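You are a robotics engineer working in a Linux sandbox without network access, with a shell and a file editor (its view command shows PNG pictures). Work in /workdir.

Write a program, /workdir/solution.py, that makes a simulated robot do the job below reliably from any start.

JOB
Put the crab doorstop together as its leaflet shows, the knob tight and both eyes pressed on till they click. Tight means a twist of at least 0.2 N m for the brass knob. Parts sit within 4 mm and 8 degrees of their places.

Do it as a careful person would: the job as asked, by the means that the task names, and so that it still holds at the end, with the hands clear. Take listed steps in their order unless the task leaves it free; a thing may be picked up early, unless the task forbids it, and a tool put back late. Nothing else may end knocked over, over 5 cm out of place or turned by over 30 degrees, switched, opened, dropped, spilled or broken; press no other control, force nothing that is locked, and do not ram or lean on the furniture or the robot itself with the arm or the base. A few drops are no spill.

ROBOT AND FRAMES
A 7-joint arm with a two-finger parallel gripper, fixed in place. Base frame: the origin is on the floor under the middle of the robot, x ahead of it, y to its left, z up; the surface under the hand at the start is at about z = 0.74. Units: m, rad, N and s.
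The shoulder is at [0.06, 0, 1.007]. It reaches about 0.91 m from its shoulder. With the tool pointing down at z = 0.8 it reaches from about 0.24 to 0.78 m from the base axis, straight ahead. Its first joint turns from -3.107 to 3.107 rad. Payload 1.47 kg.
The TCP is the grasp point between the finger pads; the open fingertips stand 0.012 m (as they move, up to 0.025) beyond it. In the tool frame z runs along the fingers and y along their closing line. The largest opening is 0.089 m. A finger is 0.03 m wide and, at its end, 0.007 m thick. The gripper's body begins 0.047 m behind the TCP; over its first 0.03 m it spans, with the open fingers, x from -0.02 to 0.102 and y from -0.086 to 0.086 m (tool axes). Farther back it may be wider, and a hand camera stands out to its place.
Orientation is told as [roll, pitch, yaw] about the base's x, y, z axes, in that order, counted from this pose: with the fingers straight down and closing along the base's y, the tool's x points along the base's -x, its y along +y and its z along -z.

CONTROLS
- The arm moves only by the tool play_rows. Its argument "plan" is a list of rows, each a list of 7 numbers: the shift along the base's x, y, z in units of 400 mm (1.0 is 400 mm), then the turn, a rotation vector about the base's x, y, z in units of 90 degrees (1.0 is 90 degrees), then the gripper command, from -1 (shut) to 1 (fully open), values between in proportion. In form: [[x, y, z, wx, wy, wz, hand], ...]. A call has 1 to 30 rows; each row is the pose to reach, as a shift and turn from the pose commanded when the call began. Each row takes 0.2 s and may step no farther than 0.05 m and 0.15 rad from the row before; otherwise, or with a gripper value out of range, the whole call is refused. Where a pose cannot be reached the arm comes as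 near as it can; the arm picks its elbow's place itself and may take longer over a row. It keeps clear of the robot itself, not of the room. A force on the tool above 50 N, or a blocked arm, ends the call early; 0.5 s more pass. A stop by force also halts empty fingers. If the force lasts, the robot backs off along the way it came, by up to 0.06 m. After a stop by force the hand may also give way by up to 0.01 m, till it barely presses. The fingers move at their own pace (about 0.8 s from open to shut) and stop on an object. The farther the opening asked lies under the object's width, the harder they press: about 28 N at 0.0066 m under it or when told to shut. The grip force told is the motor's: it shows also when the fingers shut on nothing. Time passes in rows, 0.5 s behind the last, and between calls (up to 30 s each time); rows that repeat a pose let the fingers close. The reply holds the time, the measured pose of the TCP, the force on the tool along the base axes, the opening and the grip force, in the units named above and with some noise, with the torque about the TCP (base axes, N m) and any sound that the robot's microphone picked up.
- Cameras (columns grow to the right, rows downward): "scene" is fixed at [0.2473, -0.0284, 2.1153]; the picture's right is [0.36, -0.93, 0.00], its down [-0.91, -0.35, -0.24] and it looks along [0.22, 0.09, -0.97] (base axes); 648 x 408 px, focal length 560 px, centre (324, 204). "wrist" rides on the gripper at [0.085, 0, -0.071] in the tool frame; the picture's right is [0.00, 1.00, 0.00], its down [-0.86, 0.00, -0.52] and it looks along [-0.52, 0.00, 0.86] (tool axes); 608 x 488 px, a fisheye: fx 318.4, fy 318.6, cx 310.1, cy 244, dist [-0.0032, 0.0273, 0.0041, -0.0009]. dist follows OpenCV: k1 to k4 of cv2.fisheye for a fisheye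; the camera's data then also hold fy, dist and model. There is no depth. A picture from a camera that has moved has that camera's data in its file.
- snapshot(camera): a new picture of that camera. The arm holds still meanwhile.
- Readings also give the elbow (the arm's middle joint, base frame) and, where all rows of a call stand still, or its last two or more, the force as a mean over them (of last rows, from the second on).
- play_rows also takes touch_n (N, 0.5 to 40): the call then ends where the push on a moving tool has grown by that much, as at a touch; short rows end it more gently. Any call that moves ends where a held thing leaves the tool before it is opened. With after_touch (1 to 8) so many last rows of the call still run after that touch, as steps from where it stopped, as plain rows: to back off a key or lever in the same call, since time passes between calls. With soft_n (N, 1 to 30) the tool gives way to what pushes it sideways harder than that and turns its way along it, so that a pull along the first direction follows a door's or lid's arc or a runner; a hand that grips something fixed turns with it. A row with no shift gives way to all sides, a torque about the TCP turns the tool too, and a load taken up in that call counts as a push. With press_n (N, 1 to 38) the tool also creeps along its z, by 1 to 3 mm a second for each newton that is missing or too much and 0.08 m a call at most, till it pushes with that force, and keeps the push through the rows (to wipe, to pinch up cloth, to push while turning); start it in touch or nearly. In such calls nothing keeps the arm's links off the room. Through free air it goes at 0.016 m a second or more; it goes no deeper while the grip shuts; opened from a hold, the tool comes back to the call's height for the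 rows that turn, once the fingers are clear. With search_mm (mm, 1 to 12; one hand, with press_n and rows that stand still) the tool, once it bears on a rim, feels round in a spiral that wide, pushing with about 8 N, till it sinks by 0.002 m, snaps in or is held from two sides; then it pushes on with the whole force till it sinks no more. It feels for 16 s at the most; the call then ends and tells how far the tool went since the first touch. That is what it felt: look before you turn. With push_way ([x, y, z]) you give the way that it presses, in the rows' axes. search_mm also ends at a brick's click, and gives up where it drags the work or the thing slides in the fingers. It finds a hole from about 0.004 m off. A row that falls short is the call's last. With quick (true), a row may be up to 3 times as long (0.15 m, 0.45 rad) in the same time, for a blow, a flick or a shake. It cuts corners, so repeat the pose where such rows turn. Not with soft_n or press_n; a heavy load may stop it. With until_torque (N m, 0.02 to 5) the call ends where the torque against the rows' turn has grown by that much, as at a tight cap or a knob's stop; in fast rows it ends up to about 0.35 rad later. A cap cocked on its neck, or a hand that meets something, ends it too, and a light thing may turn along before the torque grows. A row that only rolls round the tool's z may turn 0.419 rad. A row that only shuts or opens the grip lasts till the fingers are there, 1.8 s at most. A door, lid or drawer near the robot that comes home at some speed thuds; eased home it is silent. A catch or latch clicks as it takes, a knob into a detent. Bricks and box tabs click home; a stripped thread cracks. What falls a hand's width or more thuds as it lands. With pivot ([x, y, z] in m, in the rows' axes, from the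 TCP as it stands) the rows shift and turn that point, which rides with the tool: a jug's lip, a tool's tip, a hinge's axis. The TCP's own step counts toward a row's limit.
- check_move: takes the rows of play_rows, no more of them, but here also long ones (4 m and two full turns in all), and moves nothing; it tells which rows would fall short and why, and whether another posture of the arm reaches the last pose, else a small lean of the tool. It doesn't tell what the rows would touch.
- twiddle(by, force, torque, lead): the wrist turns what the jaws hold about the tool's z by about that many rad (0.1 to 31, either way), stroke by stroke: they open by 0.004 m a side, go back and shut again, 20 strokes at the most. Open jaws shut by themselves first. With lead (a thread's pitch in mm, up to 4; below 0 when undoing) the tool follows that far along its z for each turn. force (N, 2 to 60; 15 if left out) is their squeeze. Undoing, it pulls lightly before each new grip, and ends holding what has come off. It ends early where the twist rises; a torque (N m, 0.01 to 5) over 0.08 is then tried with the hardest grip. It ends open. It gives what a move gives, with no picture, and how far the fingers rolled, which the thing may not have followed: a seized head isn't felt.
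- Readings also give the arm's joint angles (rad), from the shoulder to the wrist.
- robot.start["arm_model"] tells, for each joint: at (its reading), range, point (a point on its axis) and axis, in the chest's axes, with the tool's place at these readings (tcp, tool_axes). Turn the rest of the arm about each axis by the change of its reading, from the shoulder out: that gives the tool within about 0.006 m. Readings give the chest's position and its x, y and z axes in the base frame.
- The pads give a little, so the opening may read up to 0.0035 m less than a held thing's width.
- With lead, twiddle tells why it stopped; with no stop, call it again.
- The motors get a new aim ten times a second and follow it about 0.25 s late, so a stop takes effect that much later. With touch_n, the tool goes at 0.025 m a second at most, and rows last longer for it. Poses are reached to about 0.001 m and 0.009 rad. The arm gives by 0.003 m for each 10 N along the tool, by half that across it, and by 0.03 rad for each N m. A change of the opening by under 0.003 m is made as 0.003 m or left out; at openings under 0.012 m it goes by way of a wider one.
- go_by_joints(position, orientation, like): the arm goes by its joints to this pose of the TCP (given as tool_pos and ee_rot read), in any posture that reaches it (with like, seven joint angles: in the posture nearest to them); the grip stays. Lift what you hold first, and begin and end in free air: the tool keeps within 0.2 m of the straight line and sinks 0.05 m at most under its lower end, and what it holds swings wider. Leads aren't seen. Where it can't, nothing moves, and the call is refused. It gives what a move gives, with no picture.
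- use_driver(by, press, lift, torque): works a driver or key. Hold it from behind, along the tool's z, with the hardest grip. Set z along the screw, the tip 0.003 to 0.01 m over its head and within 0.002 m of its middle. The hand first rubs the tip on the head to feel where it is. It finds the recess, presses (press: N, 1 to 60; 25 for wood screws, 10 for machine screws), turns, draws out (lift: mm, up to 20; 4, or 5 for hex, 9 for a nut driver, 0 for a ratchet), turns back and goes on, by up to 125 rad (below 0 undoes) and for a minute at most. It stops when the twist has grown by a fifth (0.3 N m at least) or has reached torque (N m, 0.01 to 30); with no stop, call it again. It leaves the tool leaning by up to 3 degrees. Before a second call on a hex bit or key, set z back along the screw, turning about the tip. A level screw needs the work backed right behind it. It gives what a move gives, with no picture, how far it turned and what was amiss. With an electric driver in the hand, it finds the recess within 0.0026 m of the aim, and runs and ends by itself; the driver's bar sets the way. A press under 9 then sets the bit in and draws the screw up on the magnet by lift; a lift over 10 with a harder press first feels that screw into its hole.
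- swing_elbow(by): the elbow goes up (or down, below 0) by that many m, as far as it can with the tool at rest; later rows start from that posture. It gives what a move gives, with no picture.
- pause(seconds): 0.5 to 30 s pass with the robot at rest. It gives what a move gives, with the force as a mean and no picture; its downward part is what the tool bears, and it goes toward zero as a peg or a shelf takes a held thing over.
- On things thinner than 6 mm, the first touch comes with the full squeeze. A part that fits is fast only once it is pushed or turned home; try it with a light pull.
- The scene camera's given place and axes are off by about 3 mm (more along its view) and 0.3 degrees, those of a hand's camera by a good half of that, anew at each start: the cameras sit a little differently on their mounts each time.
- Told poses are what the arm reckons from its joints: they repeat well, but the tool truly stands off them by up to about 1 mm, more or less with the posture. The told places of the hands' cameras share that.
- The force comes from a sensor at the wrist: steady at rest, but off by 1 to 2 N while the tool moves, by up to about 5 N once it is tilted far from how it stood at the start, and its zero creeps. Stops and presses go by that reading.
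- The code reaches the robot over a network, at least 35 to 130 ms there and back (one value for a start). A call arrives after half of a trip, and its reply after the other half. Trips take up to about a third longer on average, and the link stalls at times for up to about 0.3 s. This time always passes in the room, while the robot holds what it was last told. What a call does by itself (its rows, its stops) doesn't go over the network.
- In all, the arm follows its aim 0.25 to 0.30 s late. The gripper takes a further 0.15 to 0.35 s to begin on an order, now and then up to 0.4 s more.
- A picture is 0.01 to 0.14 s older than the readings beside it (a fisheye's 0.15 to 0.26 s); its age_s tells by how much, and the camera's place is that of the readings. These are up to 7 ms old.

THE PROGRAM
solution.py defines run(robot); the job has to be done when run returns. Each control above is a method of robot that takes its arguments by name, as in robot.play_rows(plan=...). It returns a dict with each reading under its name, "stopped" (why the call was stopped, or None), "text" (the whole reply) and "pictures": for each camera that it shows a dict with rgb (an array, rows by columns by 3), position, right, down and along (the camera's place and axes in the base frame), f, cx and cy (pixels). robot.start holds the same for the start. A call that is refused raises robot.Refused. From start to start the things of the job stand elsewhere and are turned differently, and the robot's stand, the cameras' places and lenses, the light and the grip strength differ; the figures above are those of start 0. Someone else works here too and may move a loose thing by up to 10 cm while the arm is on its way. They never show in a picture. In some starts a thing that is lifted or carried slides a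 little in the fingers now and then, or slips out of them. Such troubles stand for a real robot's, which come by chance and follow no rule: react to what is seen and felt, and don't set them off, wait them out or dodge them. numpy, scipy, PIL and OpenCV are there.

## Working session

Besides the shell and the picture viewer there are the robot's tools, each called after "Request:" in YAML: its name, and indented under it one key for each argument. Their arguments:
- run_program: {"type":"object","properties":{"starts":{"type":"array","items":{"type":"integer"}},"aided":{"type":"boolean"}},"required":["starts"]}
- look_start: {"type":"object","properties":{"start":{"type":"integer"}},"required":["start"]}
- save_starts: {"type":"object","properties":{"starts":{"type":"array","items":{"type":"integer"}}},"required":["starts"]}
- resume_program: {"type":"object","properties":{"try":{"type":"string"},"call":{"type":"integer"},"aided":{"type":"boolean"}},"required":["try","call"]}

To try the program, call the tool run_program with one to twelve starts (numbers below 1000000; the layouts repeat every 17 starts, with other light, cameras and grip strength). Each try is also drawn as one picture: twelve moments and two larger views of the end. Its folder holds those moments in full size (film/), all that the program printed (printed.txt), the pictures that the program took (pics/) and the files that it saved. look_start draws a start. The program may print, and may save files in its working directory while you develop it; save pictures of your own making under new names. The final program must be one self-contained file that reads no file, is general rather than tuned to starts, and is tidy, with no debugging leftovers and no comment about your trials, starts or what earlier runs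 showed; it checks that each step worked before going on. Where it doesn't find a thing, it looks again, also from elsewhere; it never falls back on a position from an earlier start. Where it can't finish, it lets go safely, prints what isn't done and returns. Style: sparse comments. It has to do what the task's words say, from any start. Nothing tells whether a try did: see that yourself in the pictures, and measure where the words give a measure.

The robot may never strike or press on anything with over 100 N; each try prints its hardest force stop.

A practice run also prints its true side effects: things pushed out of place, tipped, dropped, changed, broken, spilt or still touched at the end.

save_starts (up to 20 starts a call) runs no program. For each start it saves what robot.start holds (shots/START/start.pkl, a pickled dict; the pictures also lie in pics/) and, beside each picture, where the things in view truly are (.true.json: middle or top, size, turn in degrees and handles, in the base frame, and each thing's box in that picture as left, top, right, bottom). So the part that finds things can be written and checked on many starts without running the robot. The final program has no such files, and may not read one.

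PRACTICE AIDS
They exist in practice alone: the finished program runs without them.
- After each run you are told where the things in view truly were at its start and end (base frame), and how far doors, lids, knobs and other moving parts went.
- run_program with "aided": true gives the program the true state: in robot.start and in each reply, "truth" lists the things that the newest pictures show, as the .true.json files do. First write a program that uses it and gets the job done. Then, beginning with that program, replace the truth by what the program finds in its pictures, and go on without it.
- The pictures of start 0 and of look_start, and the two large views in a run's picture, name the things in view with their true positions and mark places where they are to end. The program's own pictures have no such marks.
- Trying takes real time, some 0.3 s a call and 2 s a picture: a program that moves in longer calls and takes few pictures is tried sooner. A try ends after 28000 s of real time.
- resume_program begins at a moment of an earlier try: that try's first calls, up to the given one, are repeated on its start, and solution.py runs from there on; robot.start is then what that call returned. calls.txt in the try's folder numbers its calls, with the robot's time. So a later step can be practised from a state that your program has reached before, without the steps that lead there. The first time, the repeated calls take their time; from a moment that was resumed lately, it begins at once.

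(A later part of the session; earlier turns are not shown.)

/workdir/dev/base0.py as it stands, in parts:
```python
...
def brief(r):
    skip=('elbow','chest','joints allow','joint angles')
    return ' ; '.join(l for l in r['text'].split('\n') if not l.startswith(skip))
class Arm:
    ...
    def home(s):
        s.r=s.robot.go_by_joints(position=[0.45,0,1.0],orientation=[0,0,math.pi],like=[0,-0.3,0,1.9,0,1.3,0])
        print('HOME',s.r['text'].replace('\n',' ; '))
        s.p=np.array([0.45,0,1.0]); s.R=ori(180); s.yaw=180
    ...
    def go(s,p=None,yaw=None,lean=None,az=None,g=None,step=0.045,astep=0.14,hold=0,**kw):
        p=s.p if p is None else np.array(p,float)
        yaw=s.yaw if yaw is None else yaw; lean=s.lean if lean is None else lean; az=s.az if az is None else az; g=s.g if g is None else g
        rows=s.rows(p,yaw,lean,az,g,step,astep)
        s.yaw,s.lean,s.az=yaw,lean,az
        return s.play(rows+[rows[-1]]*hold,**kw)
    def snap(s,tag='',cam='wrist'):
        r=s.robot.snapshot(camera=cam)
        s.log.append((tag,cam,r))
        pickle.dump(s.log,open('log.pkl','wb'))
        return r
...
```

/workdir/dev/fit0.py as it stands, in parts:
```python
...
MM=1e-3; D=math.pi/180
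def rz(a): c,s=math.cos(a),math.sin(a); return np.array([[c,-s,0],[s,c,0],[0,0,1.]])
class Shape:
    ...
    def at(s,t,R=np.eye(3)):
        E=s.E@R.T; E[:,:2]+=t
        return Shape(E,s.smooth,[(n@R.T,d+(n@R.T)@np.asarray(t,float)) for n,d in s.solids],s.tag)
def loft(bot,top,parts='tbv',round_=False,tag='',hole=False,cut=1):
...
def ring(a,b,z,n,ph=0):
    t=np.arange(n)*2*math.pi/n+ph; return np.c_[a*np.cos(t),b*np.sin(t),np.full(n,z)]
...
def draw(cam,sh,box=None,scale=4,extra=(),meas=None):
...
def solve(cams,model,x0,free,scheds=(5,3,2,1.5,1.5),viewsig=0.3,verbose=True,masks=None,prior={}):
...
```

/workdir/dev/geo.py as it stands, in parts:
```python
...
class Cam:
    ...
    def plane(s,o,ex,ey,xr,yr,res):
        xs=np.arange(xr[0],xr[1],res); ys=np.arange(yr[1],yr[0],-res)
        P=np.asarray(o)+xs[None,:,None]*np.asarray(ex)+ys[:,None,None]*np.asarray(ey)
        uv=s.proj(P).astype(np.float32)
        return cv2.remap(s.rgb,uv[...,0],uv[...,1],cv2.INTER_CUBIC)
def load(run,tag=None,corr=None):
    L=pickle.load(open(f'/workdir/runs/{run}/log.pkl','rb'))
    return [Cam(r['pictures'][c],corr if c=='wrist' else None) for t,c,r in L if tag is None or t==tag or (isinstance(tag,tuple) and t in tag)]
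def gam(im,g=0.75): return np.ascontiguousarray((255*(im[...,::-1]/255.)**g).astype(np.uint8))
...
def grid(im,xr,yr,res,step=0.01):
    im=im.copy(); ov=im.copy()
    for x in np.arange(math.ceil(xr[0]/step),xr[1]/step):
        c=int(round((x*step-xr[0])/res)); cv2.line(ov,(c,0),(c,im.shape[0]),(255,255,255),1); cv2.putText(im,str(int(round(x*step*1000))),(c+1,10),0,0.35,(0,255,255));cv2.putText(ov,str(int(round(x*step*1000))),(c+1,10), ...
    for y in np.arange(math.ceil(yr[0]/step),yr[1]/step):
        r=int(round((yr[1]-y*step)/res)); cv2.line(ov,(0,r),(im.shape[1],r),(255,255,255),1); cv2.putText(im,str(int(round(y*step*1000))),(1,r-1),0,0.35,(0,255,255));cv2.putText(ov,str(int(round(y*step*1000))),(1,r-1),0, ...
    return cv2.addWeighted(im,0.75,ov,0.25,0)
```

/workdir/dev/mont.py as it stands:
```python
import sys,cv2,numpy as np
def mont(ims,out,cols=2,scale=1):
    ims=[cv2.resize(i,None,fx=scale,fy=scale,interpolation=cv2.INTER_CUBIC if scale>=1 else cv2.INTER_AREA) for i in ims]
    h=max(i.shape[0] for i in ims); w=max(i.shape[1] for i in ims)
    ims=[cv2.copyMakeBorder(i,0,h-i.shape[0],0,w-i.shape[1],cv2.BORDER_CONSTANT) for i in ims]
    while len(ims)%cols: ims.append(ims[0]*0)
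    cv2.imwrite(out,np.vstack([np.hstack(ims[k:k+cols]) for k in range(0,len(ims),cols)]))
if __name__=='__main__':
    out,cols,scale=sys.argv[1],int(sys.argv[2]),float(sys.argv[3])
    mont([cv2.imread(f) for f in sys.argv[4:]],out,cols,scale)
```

View /workdir/v/a.png

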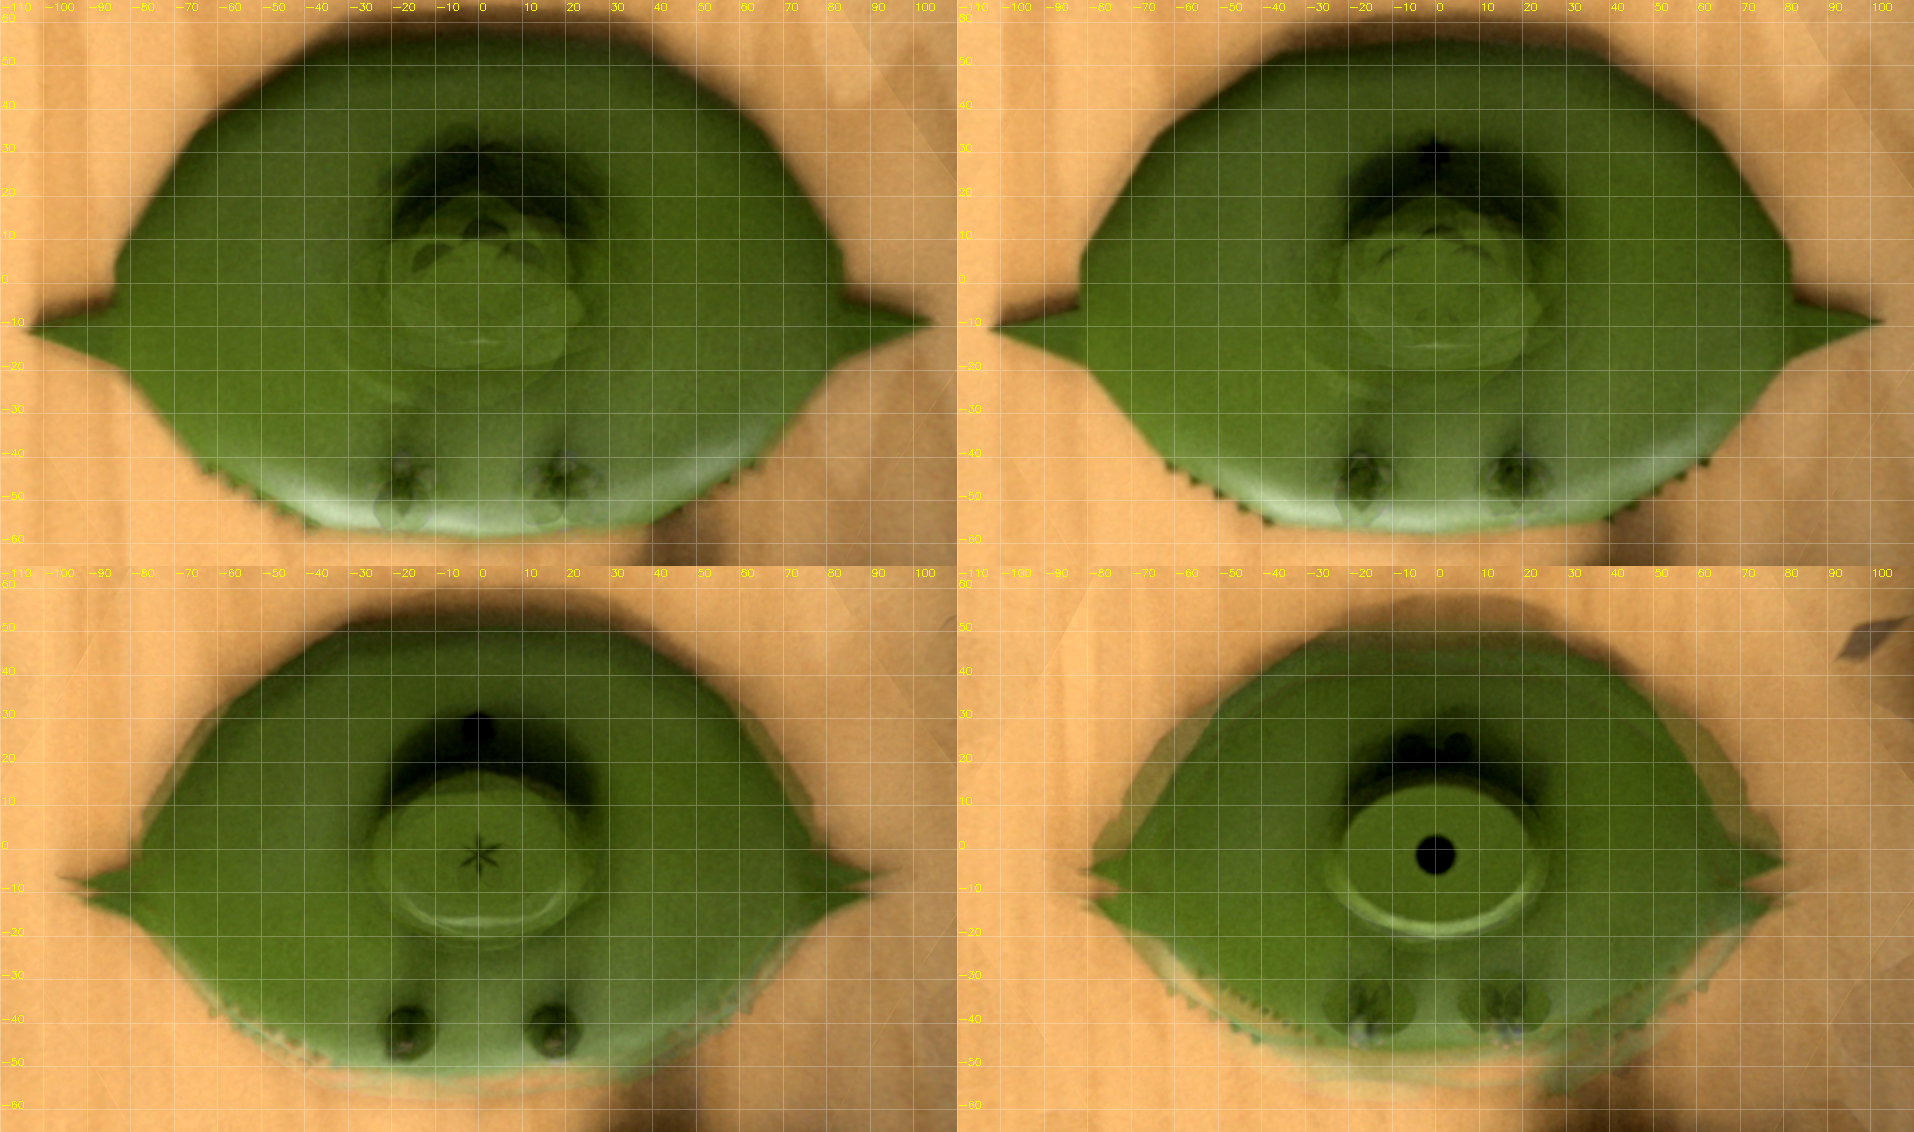

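```bash
cd /workdir/dev; cat > f_car.py <<'EOF'
from fit0 import *
b=pickle.load(open('belly4.pkl','rb')); cc={k:b[k] for k in b if k[0]=='c'}
cs=load('004_start4',('car','carclose'))
def model(x):
    m=lambda k:x[k]*MM
    h=[(m('px%d'%i),m('py%d'%i)) for i in range(6)]
    P=[(0,m('yf'))]+h+[(0,m('yr'))]+[(-a,b) for a,b in h[::-1]]
    sh=loft([(a,b,0) for a,b in P],[(a,b,m('zo')) for a,b in P],'tb',tag='out',cut=4)
    for s in (1,-1):
        T=[(s*m('sx'),m('sy')),(s*.078,m('s1')),(s*.078,m('s2'))][::s]
        sh=sh+loft([(a,b,m('zs0')) for a,b in T],[(a,b,m('zs')) for a,b in T],'t',tag='spike',cut=3)
        e=loft(ring(m('rpad'),m('rpad'),0.005,12),ring(m('rpad'),m('rpad'),m('zpad'),12),'t',True,'pad')
        e=e+loft(ring(m('rpin'),m('rpin'),m('zpad'),8),ring(m('rpin'),m('rpin'),m('zpin'),8),'tv',True,'pin')
        sh=sh+e.at([s*m('ex'),m('ey'),0])
    sh=sh+loft(ring(.07,.048,.003,16),ring(.04,.03,.009,16),'')
    sh=sh+loft(ring(m('A'),m('B'),.009,24),ring(m('A'),m('B'),m('zb'),24),'tv',True,'boss')
    sh=sh+loft(ring(m('A'),m('B'),m('zb'),24),ring(m('At'),m('Bt'),m('zt'),24),'t',True,'top')
    sh=sh+loft(ring(m('rh'),m('rh'),0,12),ring(m('rh'),m('rh'),m('zt'),12),'t',True,'hole',True)
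    sh=sh+loft(ring(m('rr'),m('rr'),0,8),ring(m('rr'),m('rr'),m('zr'),8),'t',True,'rear',True).at([0,m('yh'),0])
    return sh.at([m('X'),m('Y'),0.74],rz(x['yaw']*D))
x=dict(X=670.7,Y=260,yaw=-90.6,yf=-56,yr=57,zo=3,sx=104,sy=-9,s1=-3,s2=-17,zs=4,zs0=0,rpad=6,zpad=13,rpin=2.5,zpin=21,ex=17,ey=-40,A=25,B=19,zb=22,At=22,Bt=16,zt=25,rh=4.5,rr=3.8,zr=11,yh=30,**cc)
for i,p in enumerate([(36,-54),(62,-39),(80,-17),(82,7),(64,36),(36,55)]): x['px%d'%i],x['py%d'%i]=p
x,sh=solve(cs,model,x,['X','Y','yaw'],(4,3),viewsig=0.3)
x,sh=solve(cs,model,x,[k for k in x if k not in cc and k!='zs0'],(3,3,2,2,1.5),viewsig=0.3,prior={k:3 for k in x})
pickle.dump(x,open('car.pkl','wb'))
mont([draw(cs[k],sh,None,3) for k in (2,6,7,8)],'../v/a.png',2,.8)
def rev(prof,n=16,tag=''):
    sh=Shape()
    for i,((r0,z0),(r1,z1)) in enumerate(zip(prof,prof[1:])): sh=sh+loft(ring(r0*MM,r0*MM,z0*MM,n),ring(r1*MM,r1*MM,z1*MM,n),'tbv' if i==0 else 'tv',True,tag+str(i))
    return sh
cs=load('004_start4','knob')
x=dict(X=652,Y=-147,yaw=-53,r=16,z=18,**cc)
x,sh=solve(cs,lambda x:(rev([(x['r'],0),(x['r'],x['z'])])+loft(ring(.016,.016,.018,16),ring(.008,.008,.023,16),'')).at([x['X']*MM,x['Y']*MM,.74],rz(x['yaw']*D)),x,['X','Y','r','z'],(3,3,2,1.5))
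o=[draw(c,sh,None,6) for c in cs]
cs=load('004_start4','eye',np.array([b['c%d'%i] for i in range(6)])*np.array([MM]*3+[D]*3))
sh=rev([(6,0),(6,12)]).at([.71,-.325,.74])+rev([(8,17),(8,17.1)]).at([.71,-.325,.74])
mont(o+[draw(c,sh,None,8) for c in cs],'../v/b.png',4,1)
EOF
time python3 f_car.py
```

```text
X=670.67(0.17) Y=260.30(0.18) yaw=-90.48(0.03)
bosst:185/0.60 bossv:20/0.71 holet:104/0.28 outb:40/0.90 outt:382/0.58 padt:149/1.16 pint:91/1.18 pinv:38/0.86 reart:66/0.49 spiket:120/0.77 topt:207/0.35
dv [[-0.54, 0.27, -1.43], [-0.02, 0.99, -1.68], [0.24, 0.94, -1.45], [-0.4, -0.46, -1.89], [0.4, -0.26, -1.52], [0.66, 0.18, -1.7], [1.18, -0.14, -1.37], [-0.15, -1.28, -1.29], [-0.88, -0.13, -0.62], [0.01, 1.75, -1.5]]
X=670.78(0.12) Y=260.04(0.13) yaw=-90.47(0.03) yf=-57.06(0.12) yr=57.85(0.15) zo=4.01(0.17) sx=102.29(0.38) sy=-8.53(0.12) s1=-3.00(0.22) s2=-18.45(0.19) zs=4.01(0.21) rpad=6.33(0.05) zpad=11.56(0.18) rpin=1.57(0.10) zpin=21.09(0.42) ex=17.00(0.06) ey=-41.94(0.09) A=25.99(0.07) B=19.14(0.05) zb=21.87(0.15) At=22.05(0.07) Bt=15.99(0.04) zt=24.92(0.15) rh=4.44(0.04) rr=3.56(0.07) zr=10.96(0.20) yh=29.90(0.10) px0=33.00(0.55) py0=-54.40(0.14) px1=60.60(0.34) py1=-42.49(0.31) px2=82.30(0.23) py2=-15.54(0.31) px3=81.86(0.13) py3=8.20(0.20) px4=63.87(0.24) py4=36.05(0.27) px5=35.94(0.28) py5=54.95(0.15)
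bosst:176/0.22 bossv:19/0.68 holet:104/0.15 outb:42/0.18 outt:413/0.24 padt:162/0.19 pint:12/0.34 pinv:35/0.68 reart:66/0.19 spiket:96/0.31 topt:205/0.20
dv [[0.04, 0.06, -0.12], [0.38, 0.01, 0.08], [-0.06, 0.17, 0.23], [-0.01, 0.1, 0.22], [0.05, 0.04, 0.14], [-0.07, 0.03, 0.3], [0.19, -0.26, 0.02], [-0.19, -0.29, -0.21], [-0.23, -0.29, -0.08], [0.06, 0.11, -0.18]]
X=652.06(0.27) Y=-147.46(0.20) r=15.53(0.11) z=17.02(0.29)
0b:18/0.31 0t:25/0.29 0v:8/0.36
dv [[-0.02, -0.14, -0.02], [0.01, 0.08, 0.07], [-0.07, 0.09, 0.13], [0.97, -0.04, -0.07]]
real	0m11.688s
user	0m16.333s
sys	0m0.412s
```

View /workdir/v/a.png

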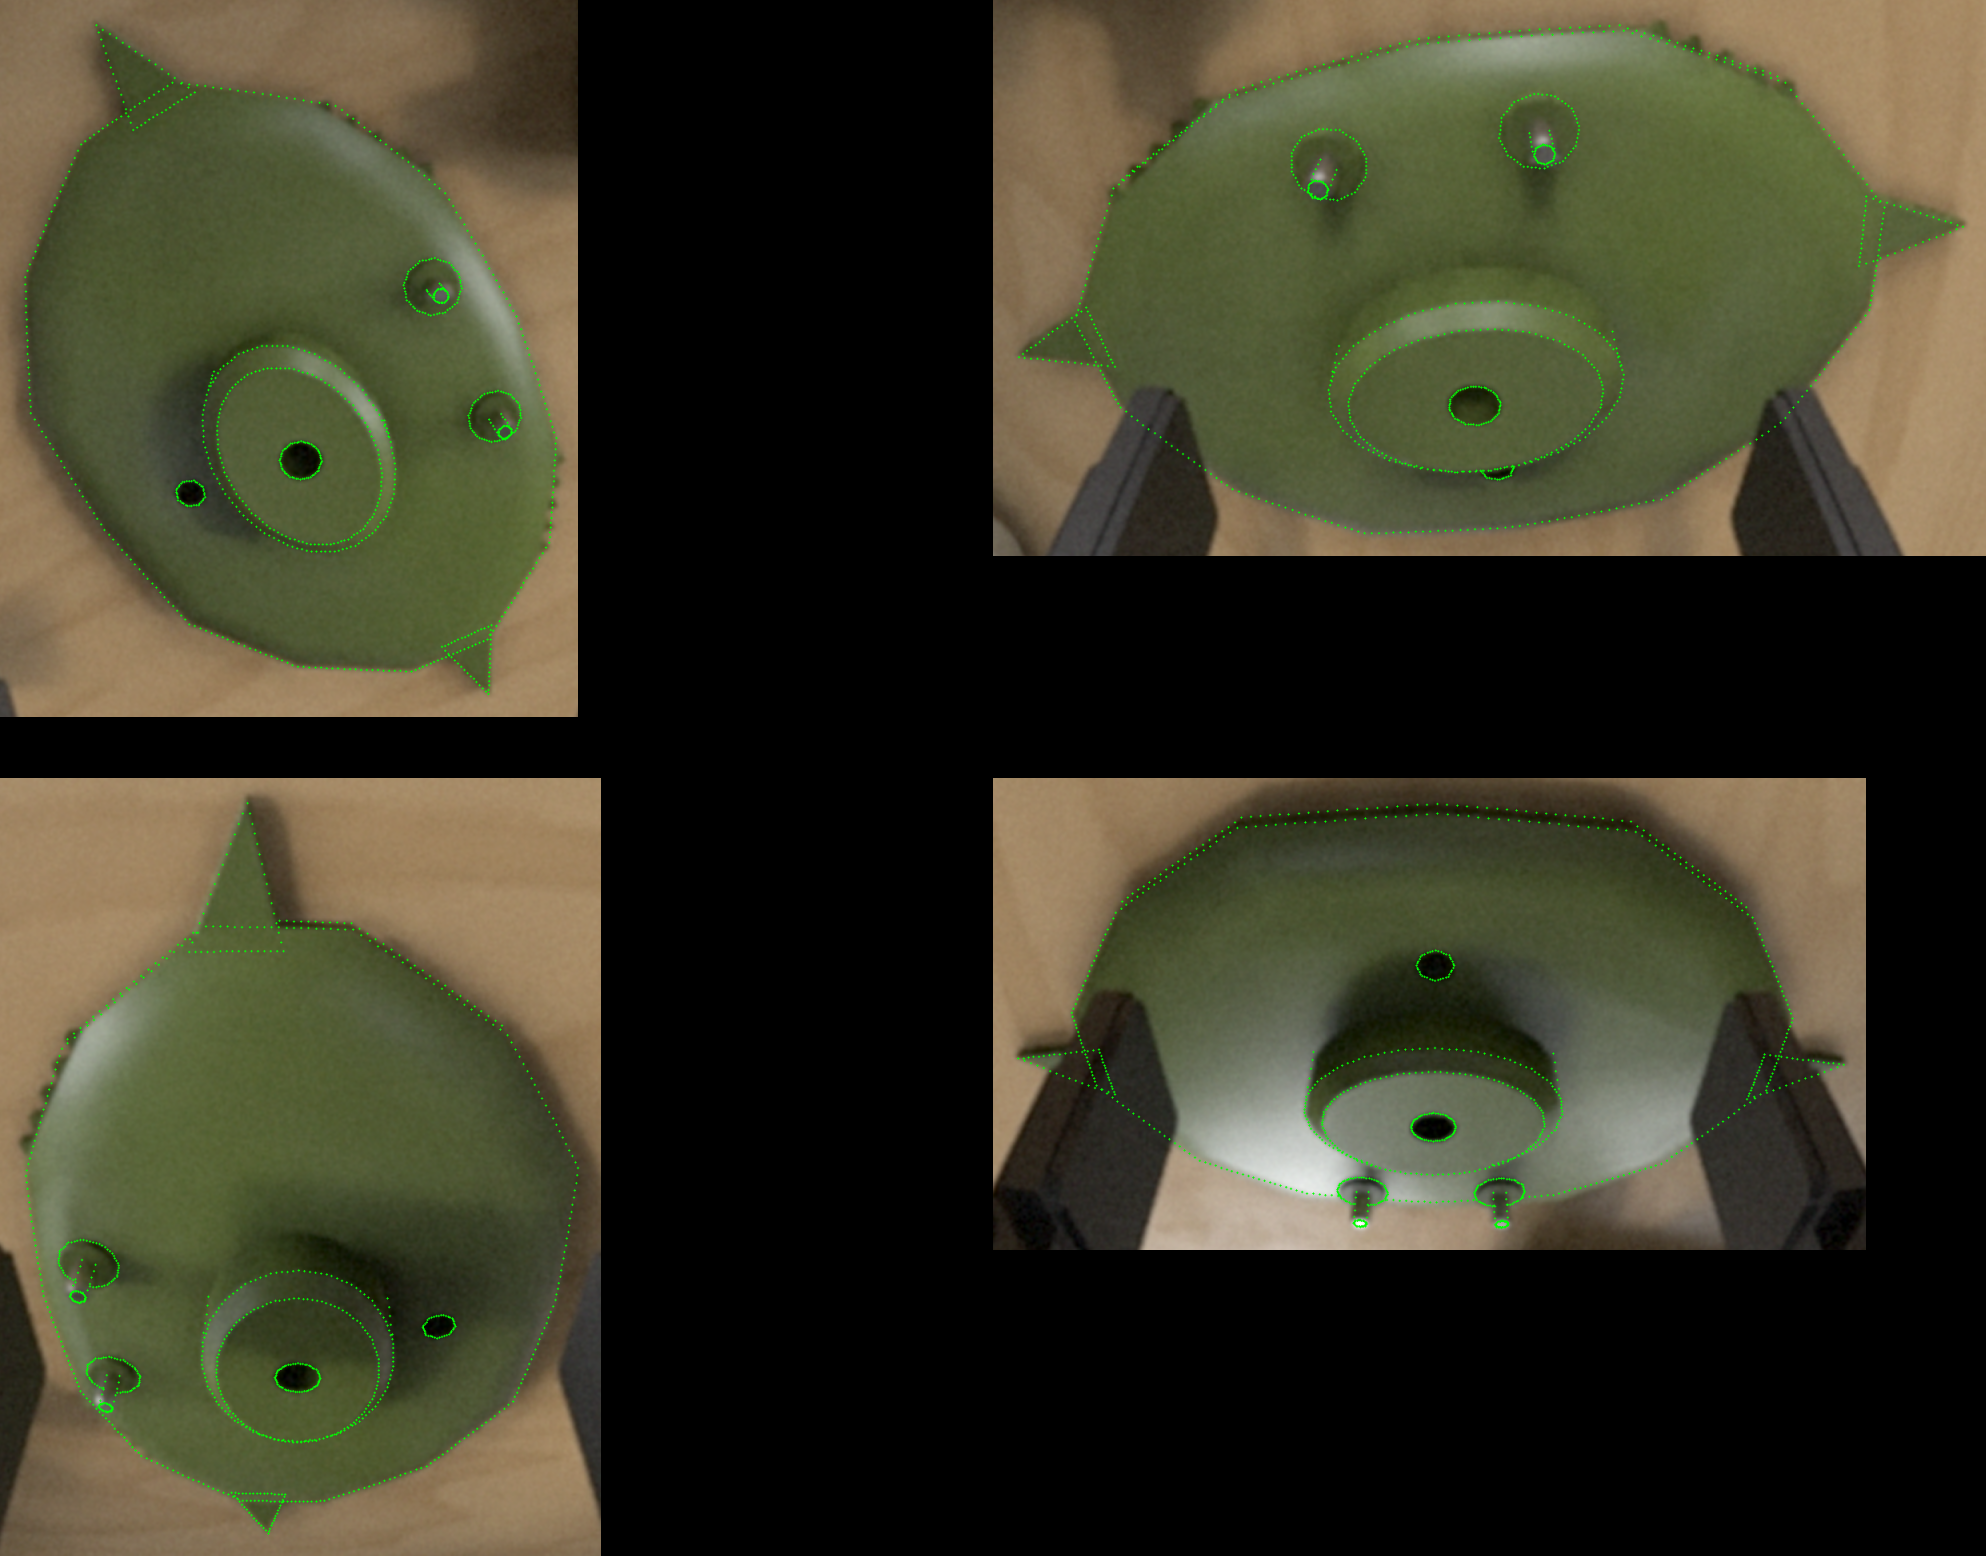

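View /workdir/v/b.png

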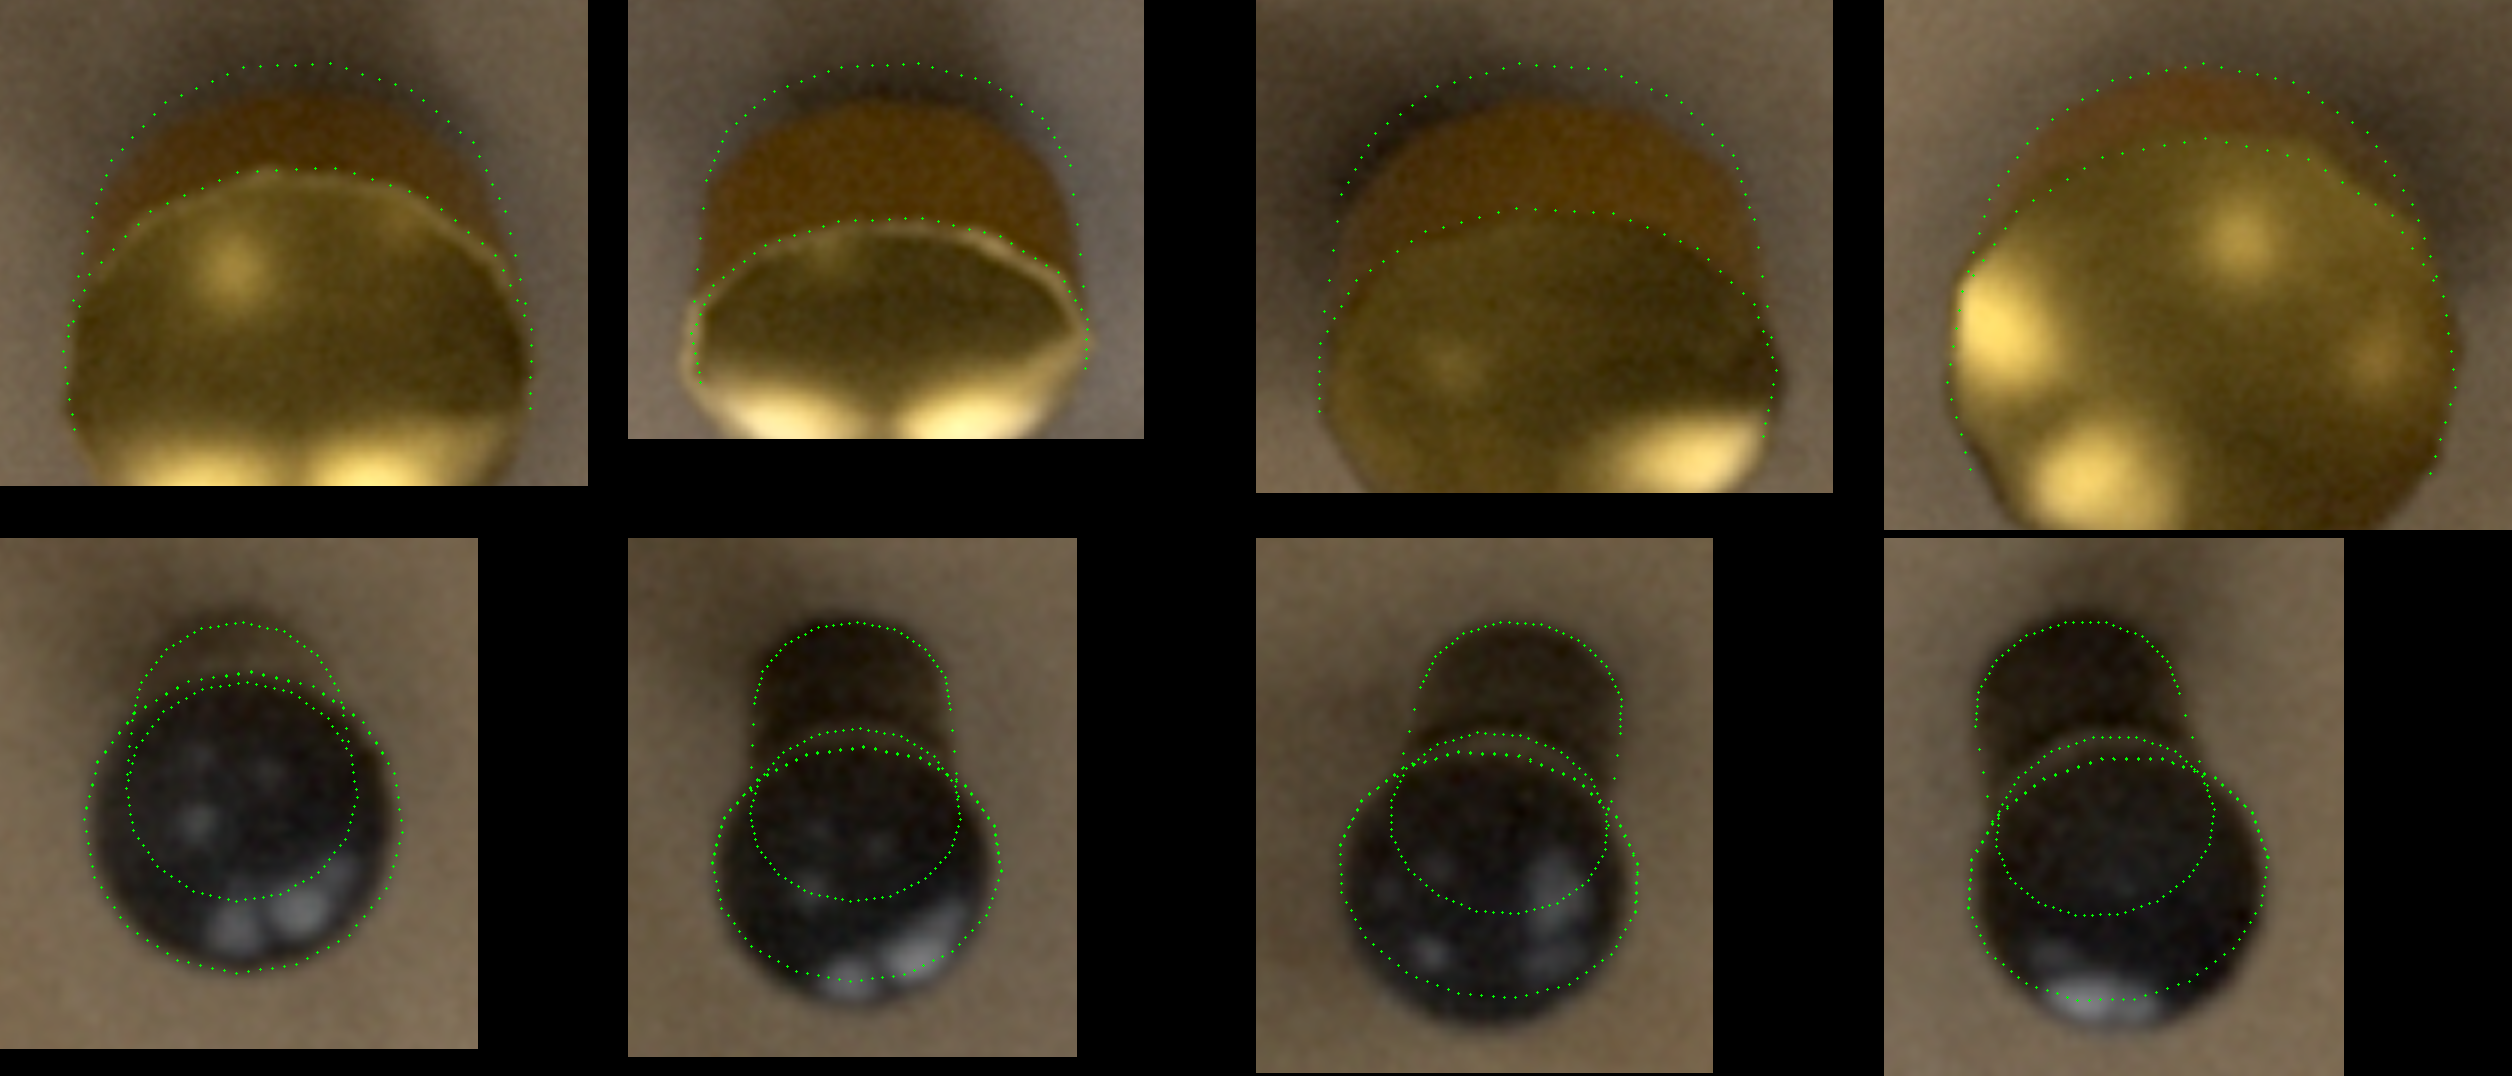

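```bash
cd /workdir
cd dev; python3 - <<'EOF'
from geo import *
out=[]
xr=(-0.5,0.45);yr=(0.62,1.1);res=0.0026
for i in range(17):
    c=Cam(pickle.load(open(f'../shots/{i}/start.pkl','rb'))['pictures']['scene'])
    out.append(grid(gam(c.plane([0,0,0.74],[0,-1,0],[1,0,0],xr,yr,res)),xr,yr,res,0.1))
mont(out,'../v/a.png',4,1)
EOF
```

```text
(no output)
```

View /workdir/v/a.png

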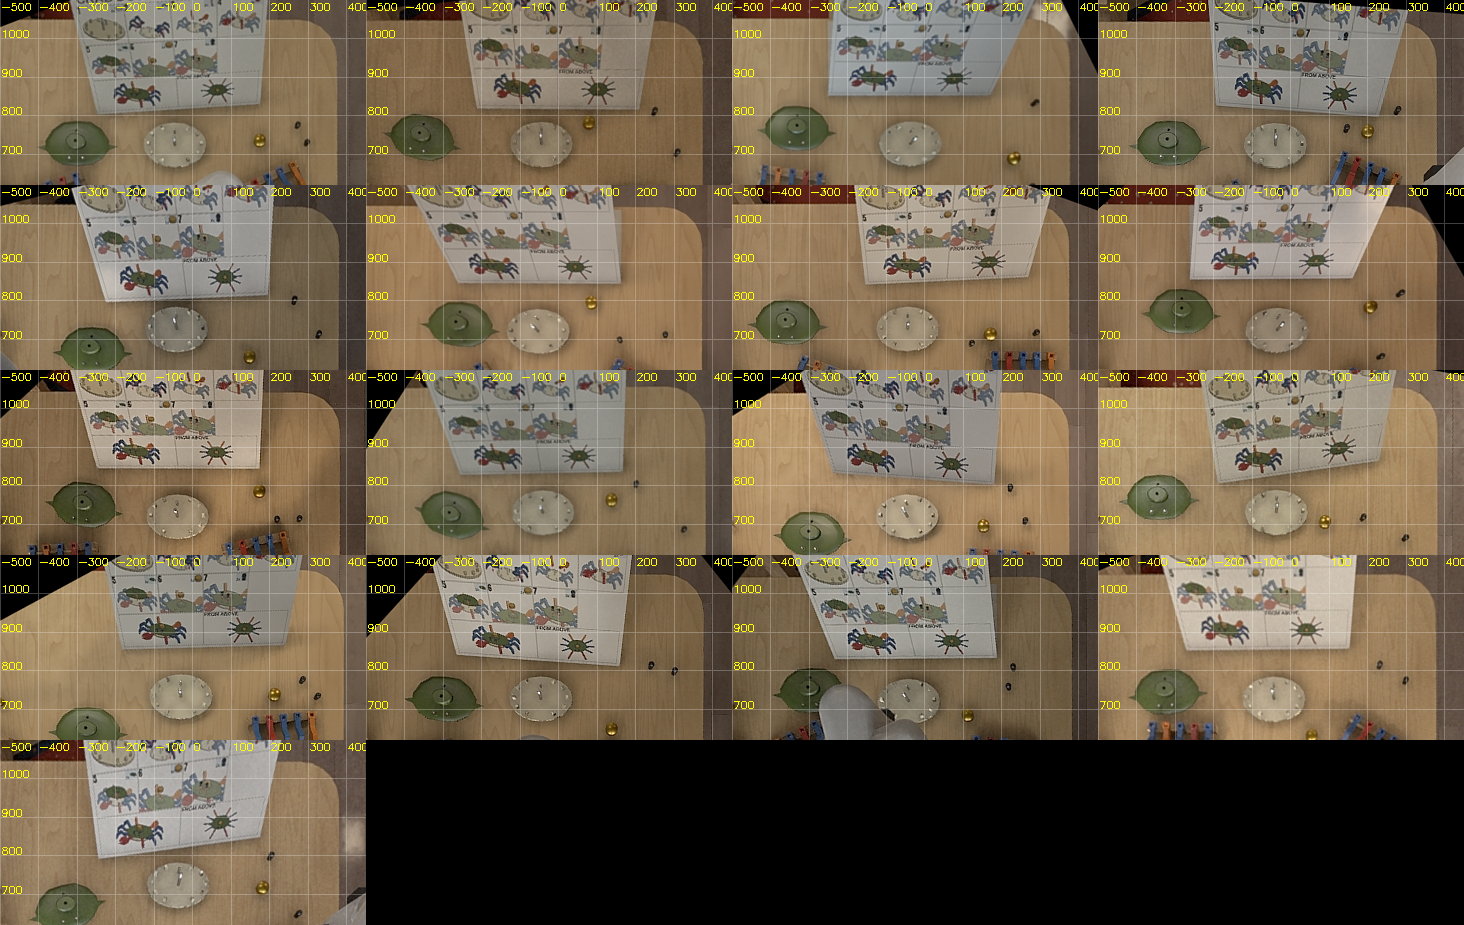

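```bash
cd /workdir/dev; cat > f_leaf.py <<'EOF'
from fit0 import *
b=pickle.load(open('belly4.pkl','rb'))
c=np.array([b['c%d'%i] for i in range(6)])*np.array([MM]*3+[D]*3)
cs=load('004_start4',('belly','car'),c)
xr=(-0.3,0.22);yr=(0.74,0.95);res=0.0007
out=[grid(gam(cs[k].plane([0,0,0.74],[0,-1,0],[1,0,0],xr,yr,res)),xr,yr,res,0.02) for k in (0,1,3,6)]
xr=(0.76,1.05);yr=(0.72,0.84);res=0.0004
out+=[grid(gam(cs[k].plane([0,0.22,0],[1,0,0],[0,0,1],xr,yr,res)),xr,yr,res,0.02) for k in (10,11)]
mont(out,'../v/a.png',2,1)
EOF
python3 f_leaf.py
```

```text
(no output)
```

View /workdir/v/a.png

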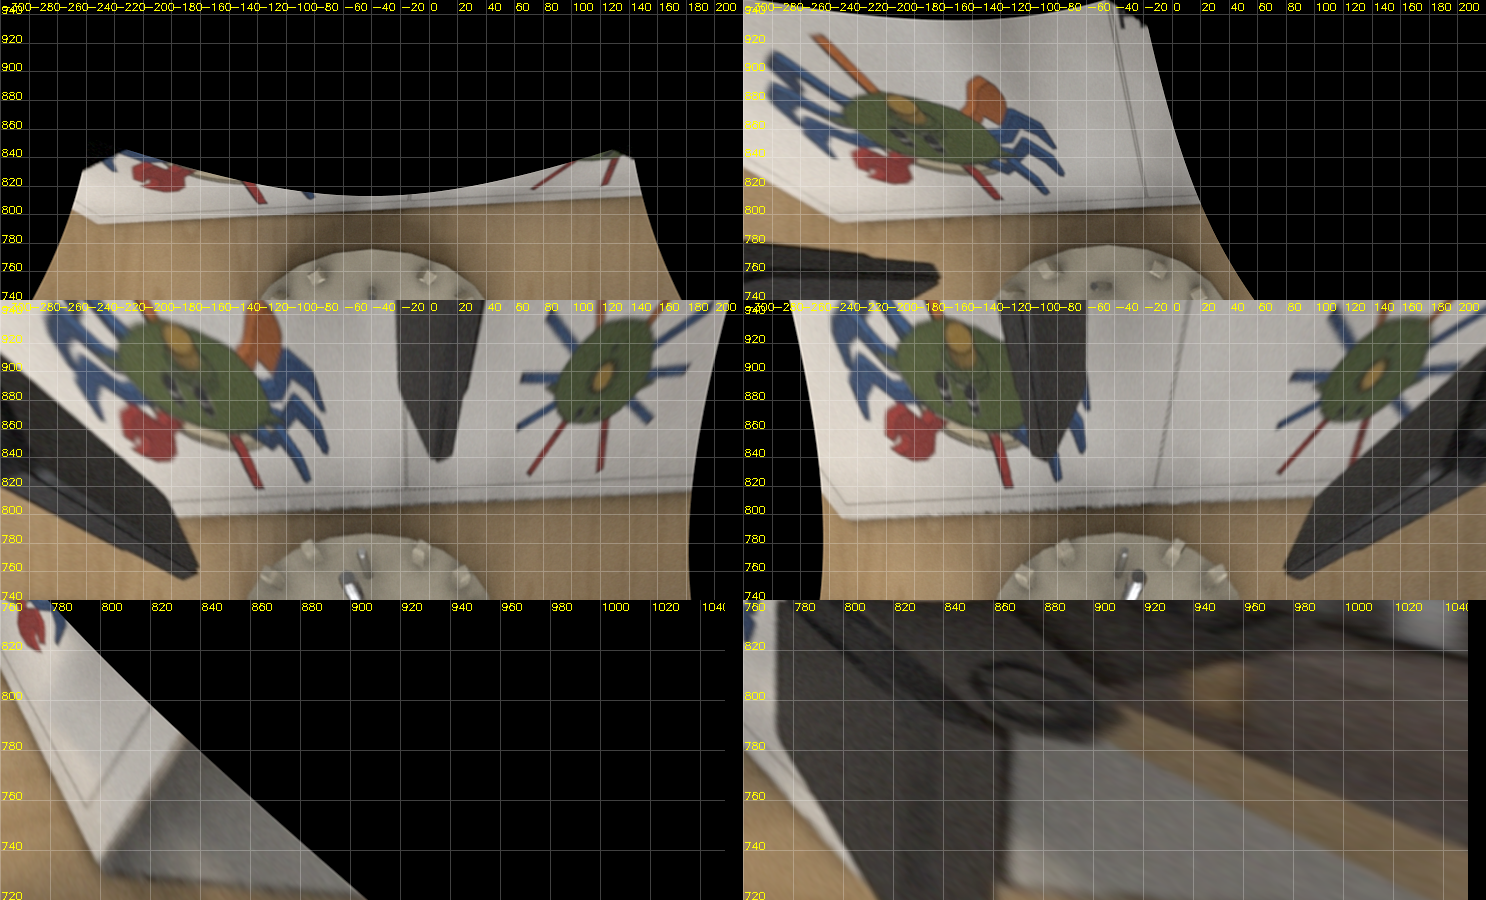

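```bash
cd /workdir; cat > dev/e4.py <<'EOF'
def run(robot):
    a=Arm(robot); a.home(); a.snap('scene','scene')
    def look(tag):
        a.r=robot.pause(seconds=0.8); print('rest',brief(a.r)); r=a.snap(tag)
    a.go([0.72,-0.08,0.86],200,20,0,g=-1); look('leaf')
    a.go([0.755,-0.08,0.778])
    a.go([0.815,-0.08,0.778],step=0.004,touch_n=4); look('leaf')
    a.go([0.815,-0.08,0.778],step=0.004,touch_n=8); look('leaf')
    a.go([0.755,-0.08,0.778])
    a.go([0.72,-0.08,0.86]); look('leaf')
    a.go([0.62,0.04,0.86],180,0)
    a.go([0.635,0.04,0.768]); look('belly')
    a.go([0.66,0.04,0.768],step=0.002,touch_n=15); look('belly')
    a.go([0.635,0.04,0.768]); look('belly')
    for d in (0.0002,0.0004,0.0006,0.001,-0.0003,-0.0003,-0.0003,-0.002):
        a.go(a.p+[-d,d,d]); a.r=robot.pause(seconds=0.6); print('  err',np.array(a.r['tool_pos'])-a.p)
    a.go([0.5,0.04,0.95]);a.snap('scene','scene')
EOF
cat dev/base0.py dev/e4.py > solution.py
```

```text
(no output)
```

Request:
run_program:
  starts: [4]

```text
start 4: the program ran to its end; ended at 51 s after 44 calls; force stops 0; side effects: none; picture: runs/005_start4/film.png
truly, at the start (base frame, m): walking leg middle [0.526, 0.24, 0.775], turned 154.0 degrees; swimming paddle middle [0.512, 0.208, 0.769], turned 154.0 degrees; walking leg middle [0.495, 0.177, 0.775], turned 154.0 degrees; pincer middle [0.471, 0.15, 0.778], turned 154.0 degrees; walking leg middle [0.464, 0.114, 0.775], turned 154.0 degrees; walking leg middle [0.488, -0.13, 0.775], turned -168.0 degrees; pincer middle [0.486, -0.166, 0.778], turned -168.0 degrees; walking leg middle [0.503, -0.199, 0.775], turned -168.0 degrees; walking leg middle [0.51, -0.233, 0.775], turned -168.0 degrees; swimming paddle middle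 [0.519, -0.267, 0.769], turned -168.0 degrees; carapace middle [0.672, 0.26, 0.752], turned -91.0 degrees; brass knob middle [0.652, -0.147, 0.751], turned -53.0 degrees; crab eye middle [0.798, -0.262, 0.752], turned -83.0 degrees; crab eye middle [0.71, -0.325, 0.752], turned -108.0 degrees; peg board middle [0.486, 0.182, 0.755], turned -116.0 degrees; green pane middle [0.575, 0.49, 0.795], turned 0.0 degrees
truly, at the end (base frame, m): walking leg middle [0.526, 0.24, 0.775], turned 154.0 degrees; swimming paddle middle [0.512, 0.208, 0.769], turned 154.0 degrees; walking leg middle [0.495, 0.177, 0.775], turned 154.0 degrees; pincer middle [0.471, 0.15, 0.778], turned 154.0 degrees; walking leg middle [0.464, 0.114, 0.775], turned 154.0 degrees; walking leg middle [0.488, -0.13, 0.775], turned -168.0 degrees; pincer middle [0.486, -0.166, 0.778], turned -168.0 degrees; walking leg middle [0.503, -0.199, 0.775], turned -168.0 degrees; walking leg middle [0.51, -0.233, 0.775], turned -168.0 degrees; swimming paddle middle [0.519, -0.267, 0.769], turned -168.0 degrees; carapace middle [0.672, 0.26, 0.752], turned -91.0 degrees; brass knob middle [0.652, -0.147, 0.751], turned -53.0 degrees; crab eye middle [0.798, -0.262, 0.752], turned -83.0 degrees; crab eye middle [0.71, -0.325, 0.752], turned -108.0 degrees; peg board middle [0.486, 0.182, 0.755], turned -116.0 degrees; crab belly middle [0.725, 0.04, 0.775], turned -90.0 degrees
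finger_gap: 0.0 ; grasp_force: 22.8 | None [0.148, 0.614, -0.086, 1.794, 0.068, 0.728, 0.024]
  err [ 0.0009 -0.0002  0.0005]
PLAY [0.6344 0.0406 0.7686] {} | clock: 34.9 ; tool_pos: [0.6343, 0.0409, 0.7696] ; ee_rot: [0.004, 0.011, -3.138] ; ft_force: [0.1, -0.4, 0.0] ; ft_torque: [0.07, 0.01, -0.01] ; finger_gap: 0.0 ; grasp_force: 23.5 | None [0.15, 0.609, -0.086, 1.799, 0.068, 0.726, 0.026]
  err [-0.      0.0002  0.0009]
PLAY [0.6338 0.0412 0.7692] {} | clock: 37.0 ; tool_pos: [0.6341, 0.0418, 0.7696] ; ee_rot: [0.004, 0.011, -3.138] ; ft_force: [0.2, -0.2, 0.0] ; ft_torque: [0.04, 0.03, 0.0] ; finger_gap: 0.0 ; grasp_force: 22.7 | None [0.15, 0.609, -0.086, 1.799, 0.068, 0.726, 0.028]
  err [0.0003 0.0005 0.0004]
PLAY [0.6328 0.0422 0.7702] {} | clock: 39.0 ; tool_pos: [0.6328, 0.0426, 0.7705] ; ee_rot: [0.004, 0.011, -3.138] ; ft_force: [0.2, -0.3, 0.1] ; ft_torque: [0.06, 0.03, 0.0] ; finger_gap: 0.0 ; grasp_force: 22.5 | None [0.152, 0.604, -0.086, 1.806, 0.066, 0.726, 0.03]
  err [0.0002 0.0003 0.0005]
PLAY [0.6331 0.0419 0.7699] {} | clock: 41.1 ; tool_pos: [0.633, 0.0425, 0.7707] ; ee_rot: [0.004, 0.011, -3.138] ; ft_force: [0.1, -0.1, 0.2] ; ft_torque: [0.03, 0.01, -0.01] ; finger_gap: 0.0 ; grasp_force: 23.1 | None [0.152, 0.604, -0.086, 1.805, 0.068, 0.726, 0.03]
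  err [-0.0001  0.0006  0.0008]
PLAY [0.6334 0.0416 0.7696] {} | clock: 43.2 ; tool_pos: [0.6331, 0.0411, 0.7707] ; ee_rot: [0.004, 0.011, -3.138] ; ft_force: [-0.2, -0.2, 0.0] ; ft_torque: [0.04, -0.03, 0.0] ; finger_gap: 0.0 ; grasp_force: 22.4 | None [0.15, 0.604, -0.086, 1.805, 0.068, 0.726, 0.026]
  err [-0.0003 -0.0003  0.001 ]
PLAY [0.6337 0.0413 0.7693] {} | clock: 45.2 ; tool_pos: [0.6341, 0.0417, 0.7697] ; ee_rot: [0.004, 0.011, -3.138] ; ft_force: [0.0, -0.3, 0.1] ; ft_torque: [0.05, 0.0, 0.01] ; finger_gap: 0.0 ; grasp_force: 22.9 | None [0.15, 0.609, -0.086, 1.799, 0.068, 0.726, 0.028]
  err [0.0003 0.0003 0.0003]
PLAY [0.6357 0.0393 0.7673] {} | clock: 47.3 ; tool_pos: [0.6359, 0.0396, 0.7676] ; ee_rot: [0.004, 0.011, -3.138] ; ft_force: [0.0, 0.1, 0.1] ; ft_torque: [0.0, 0.01, 0.0] ; finger_gap: 0.0 ; grasp_force: 23.1 | None [0.147, 0.618, -0.086, 1.792, 0.068, 0.726, 0.023]
  err [0.0002 0.0004 0.0004]
PLAY [0.5  0.04 0.95] {} | clock: 50.5 ; tool_pos: [0.4996, 0.0403, 0.9509] ; ee_rot: [0.004, 0.012, -3.138] ; ft_force: [0.0, -0.1, 0.0] ; ft_torque: [0.03, -0.01, 0.0] ; finger_gap: 0.0 ; grasp_force: 22.7 | None [0.192, -0.084, -0.096, 2.185, -0.014, 1.028, 0.101]
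```

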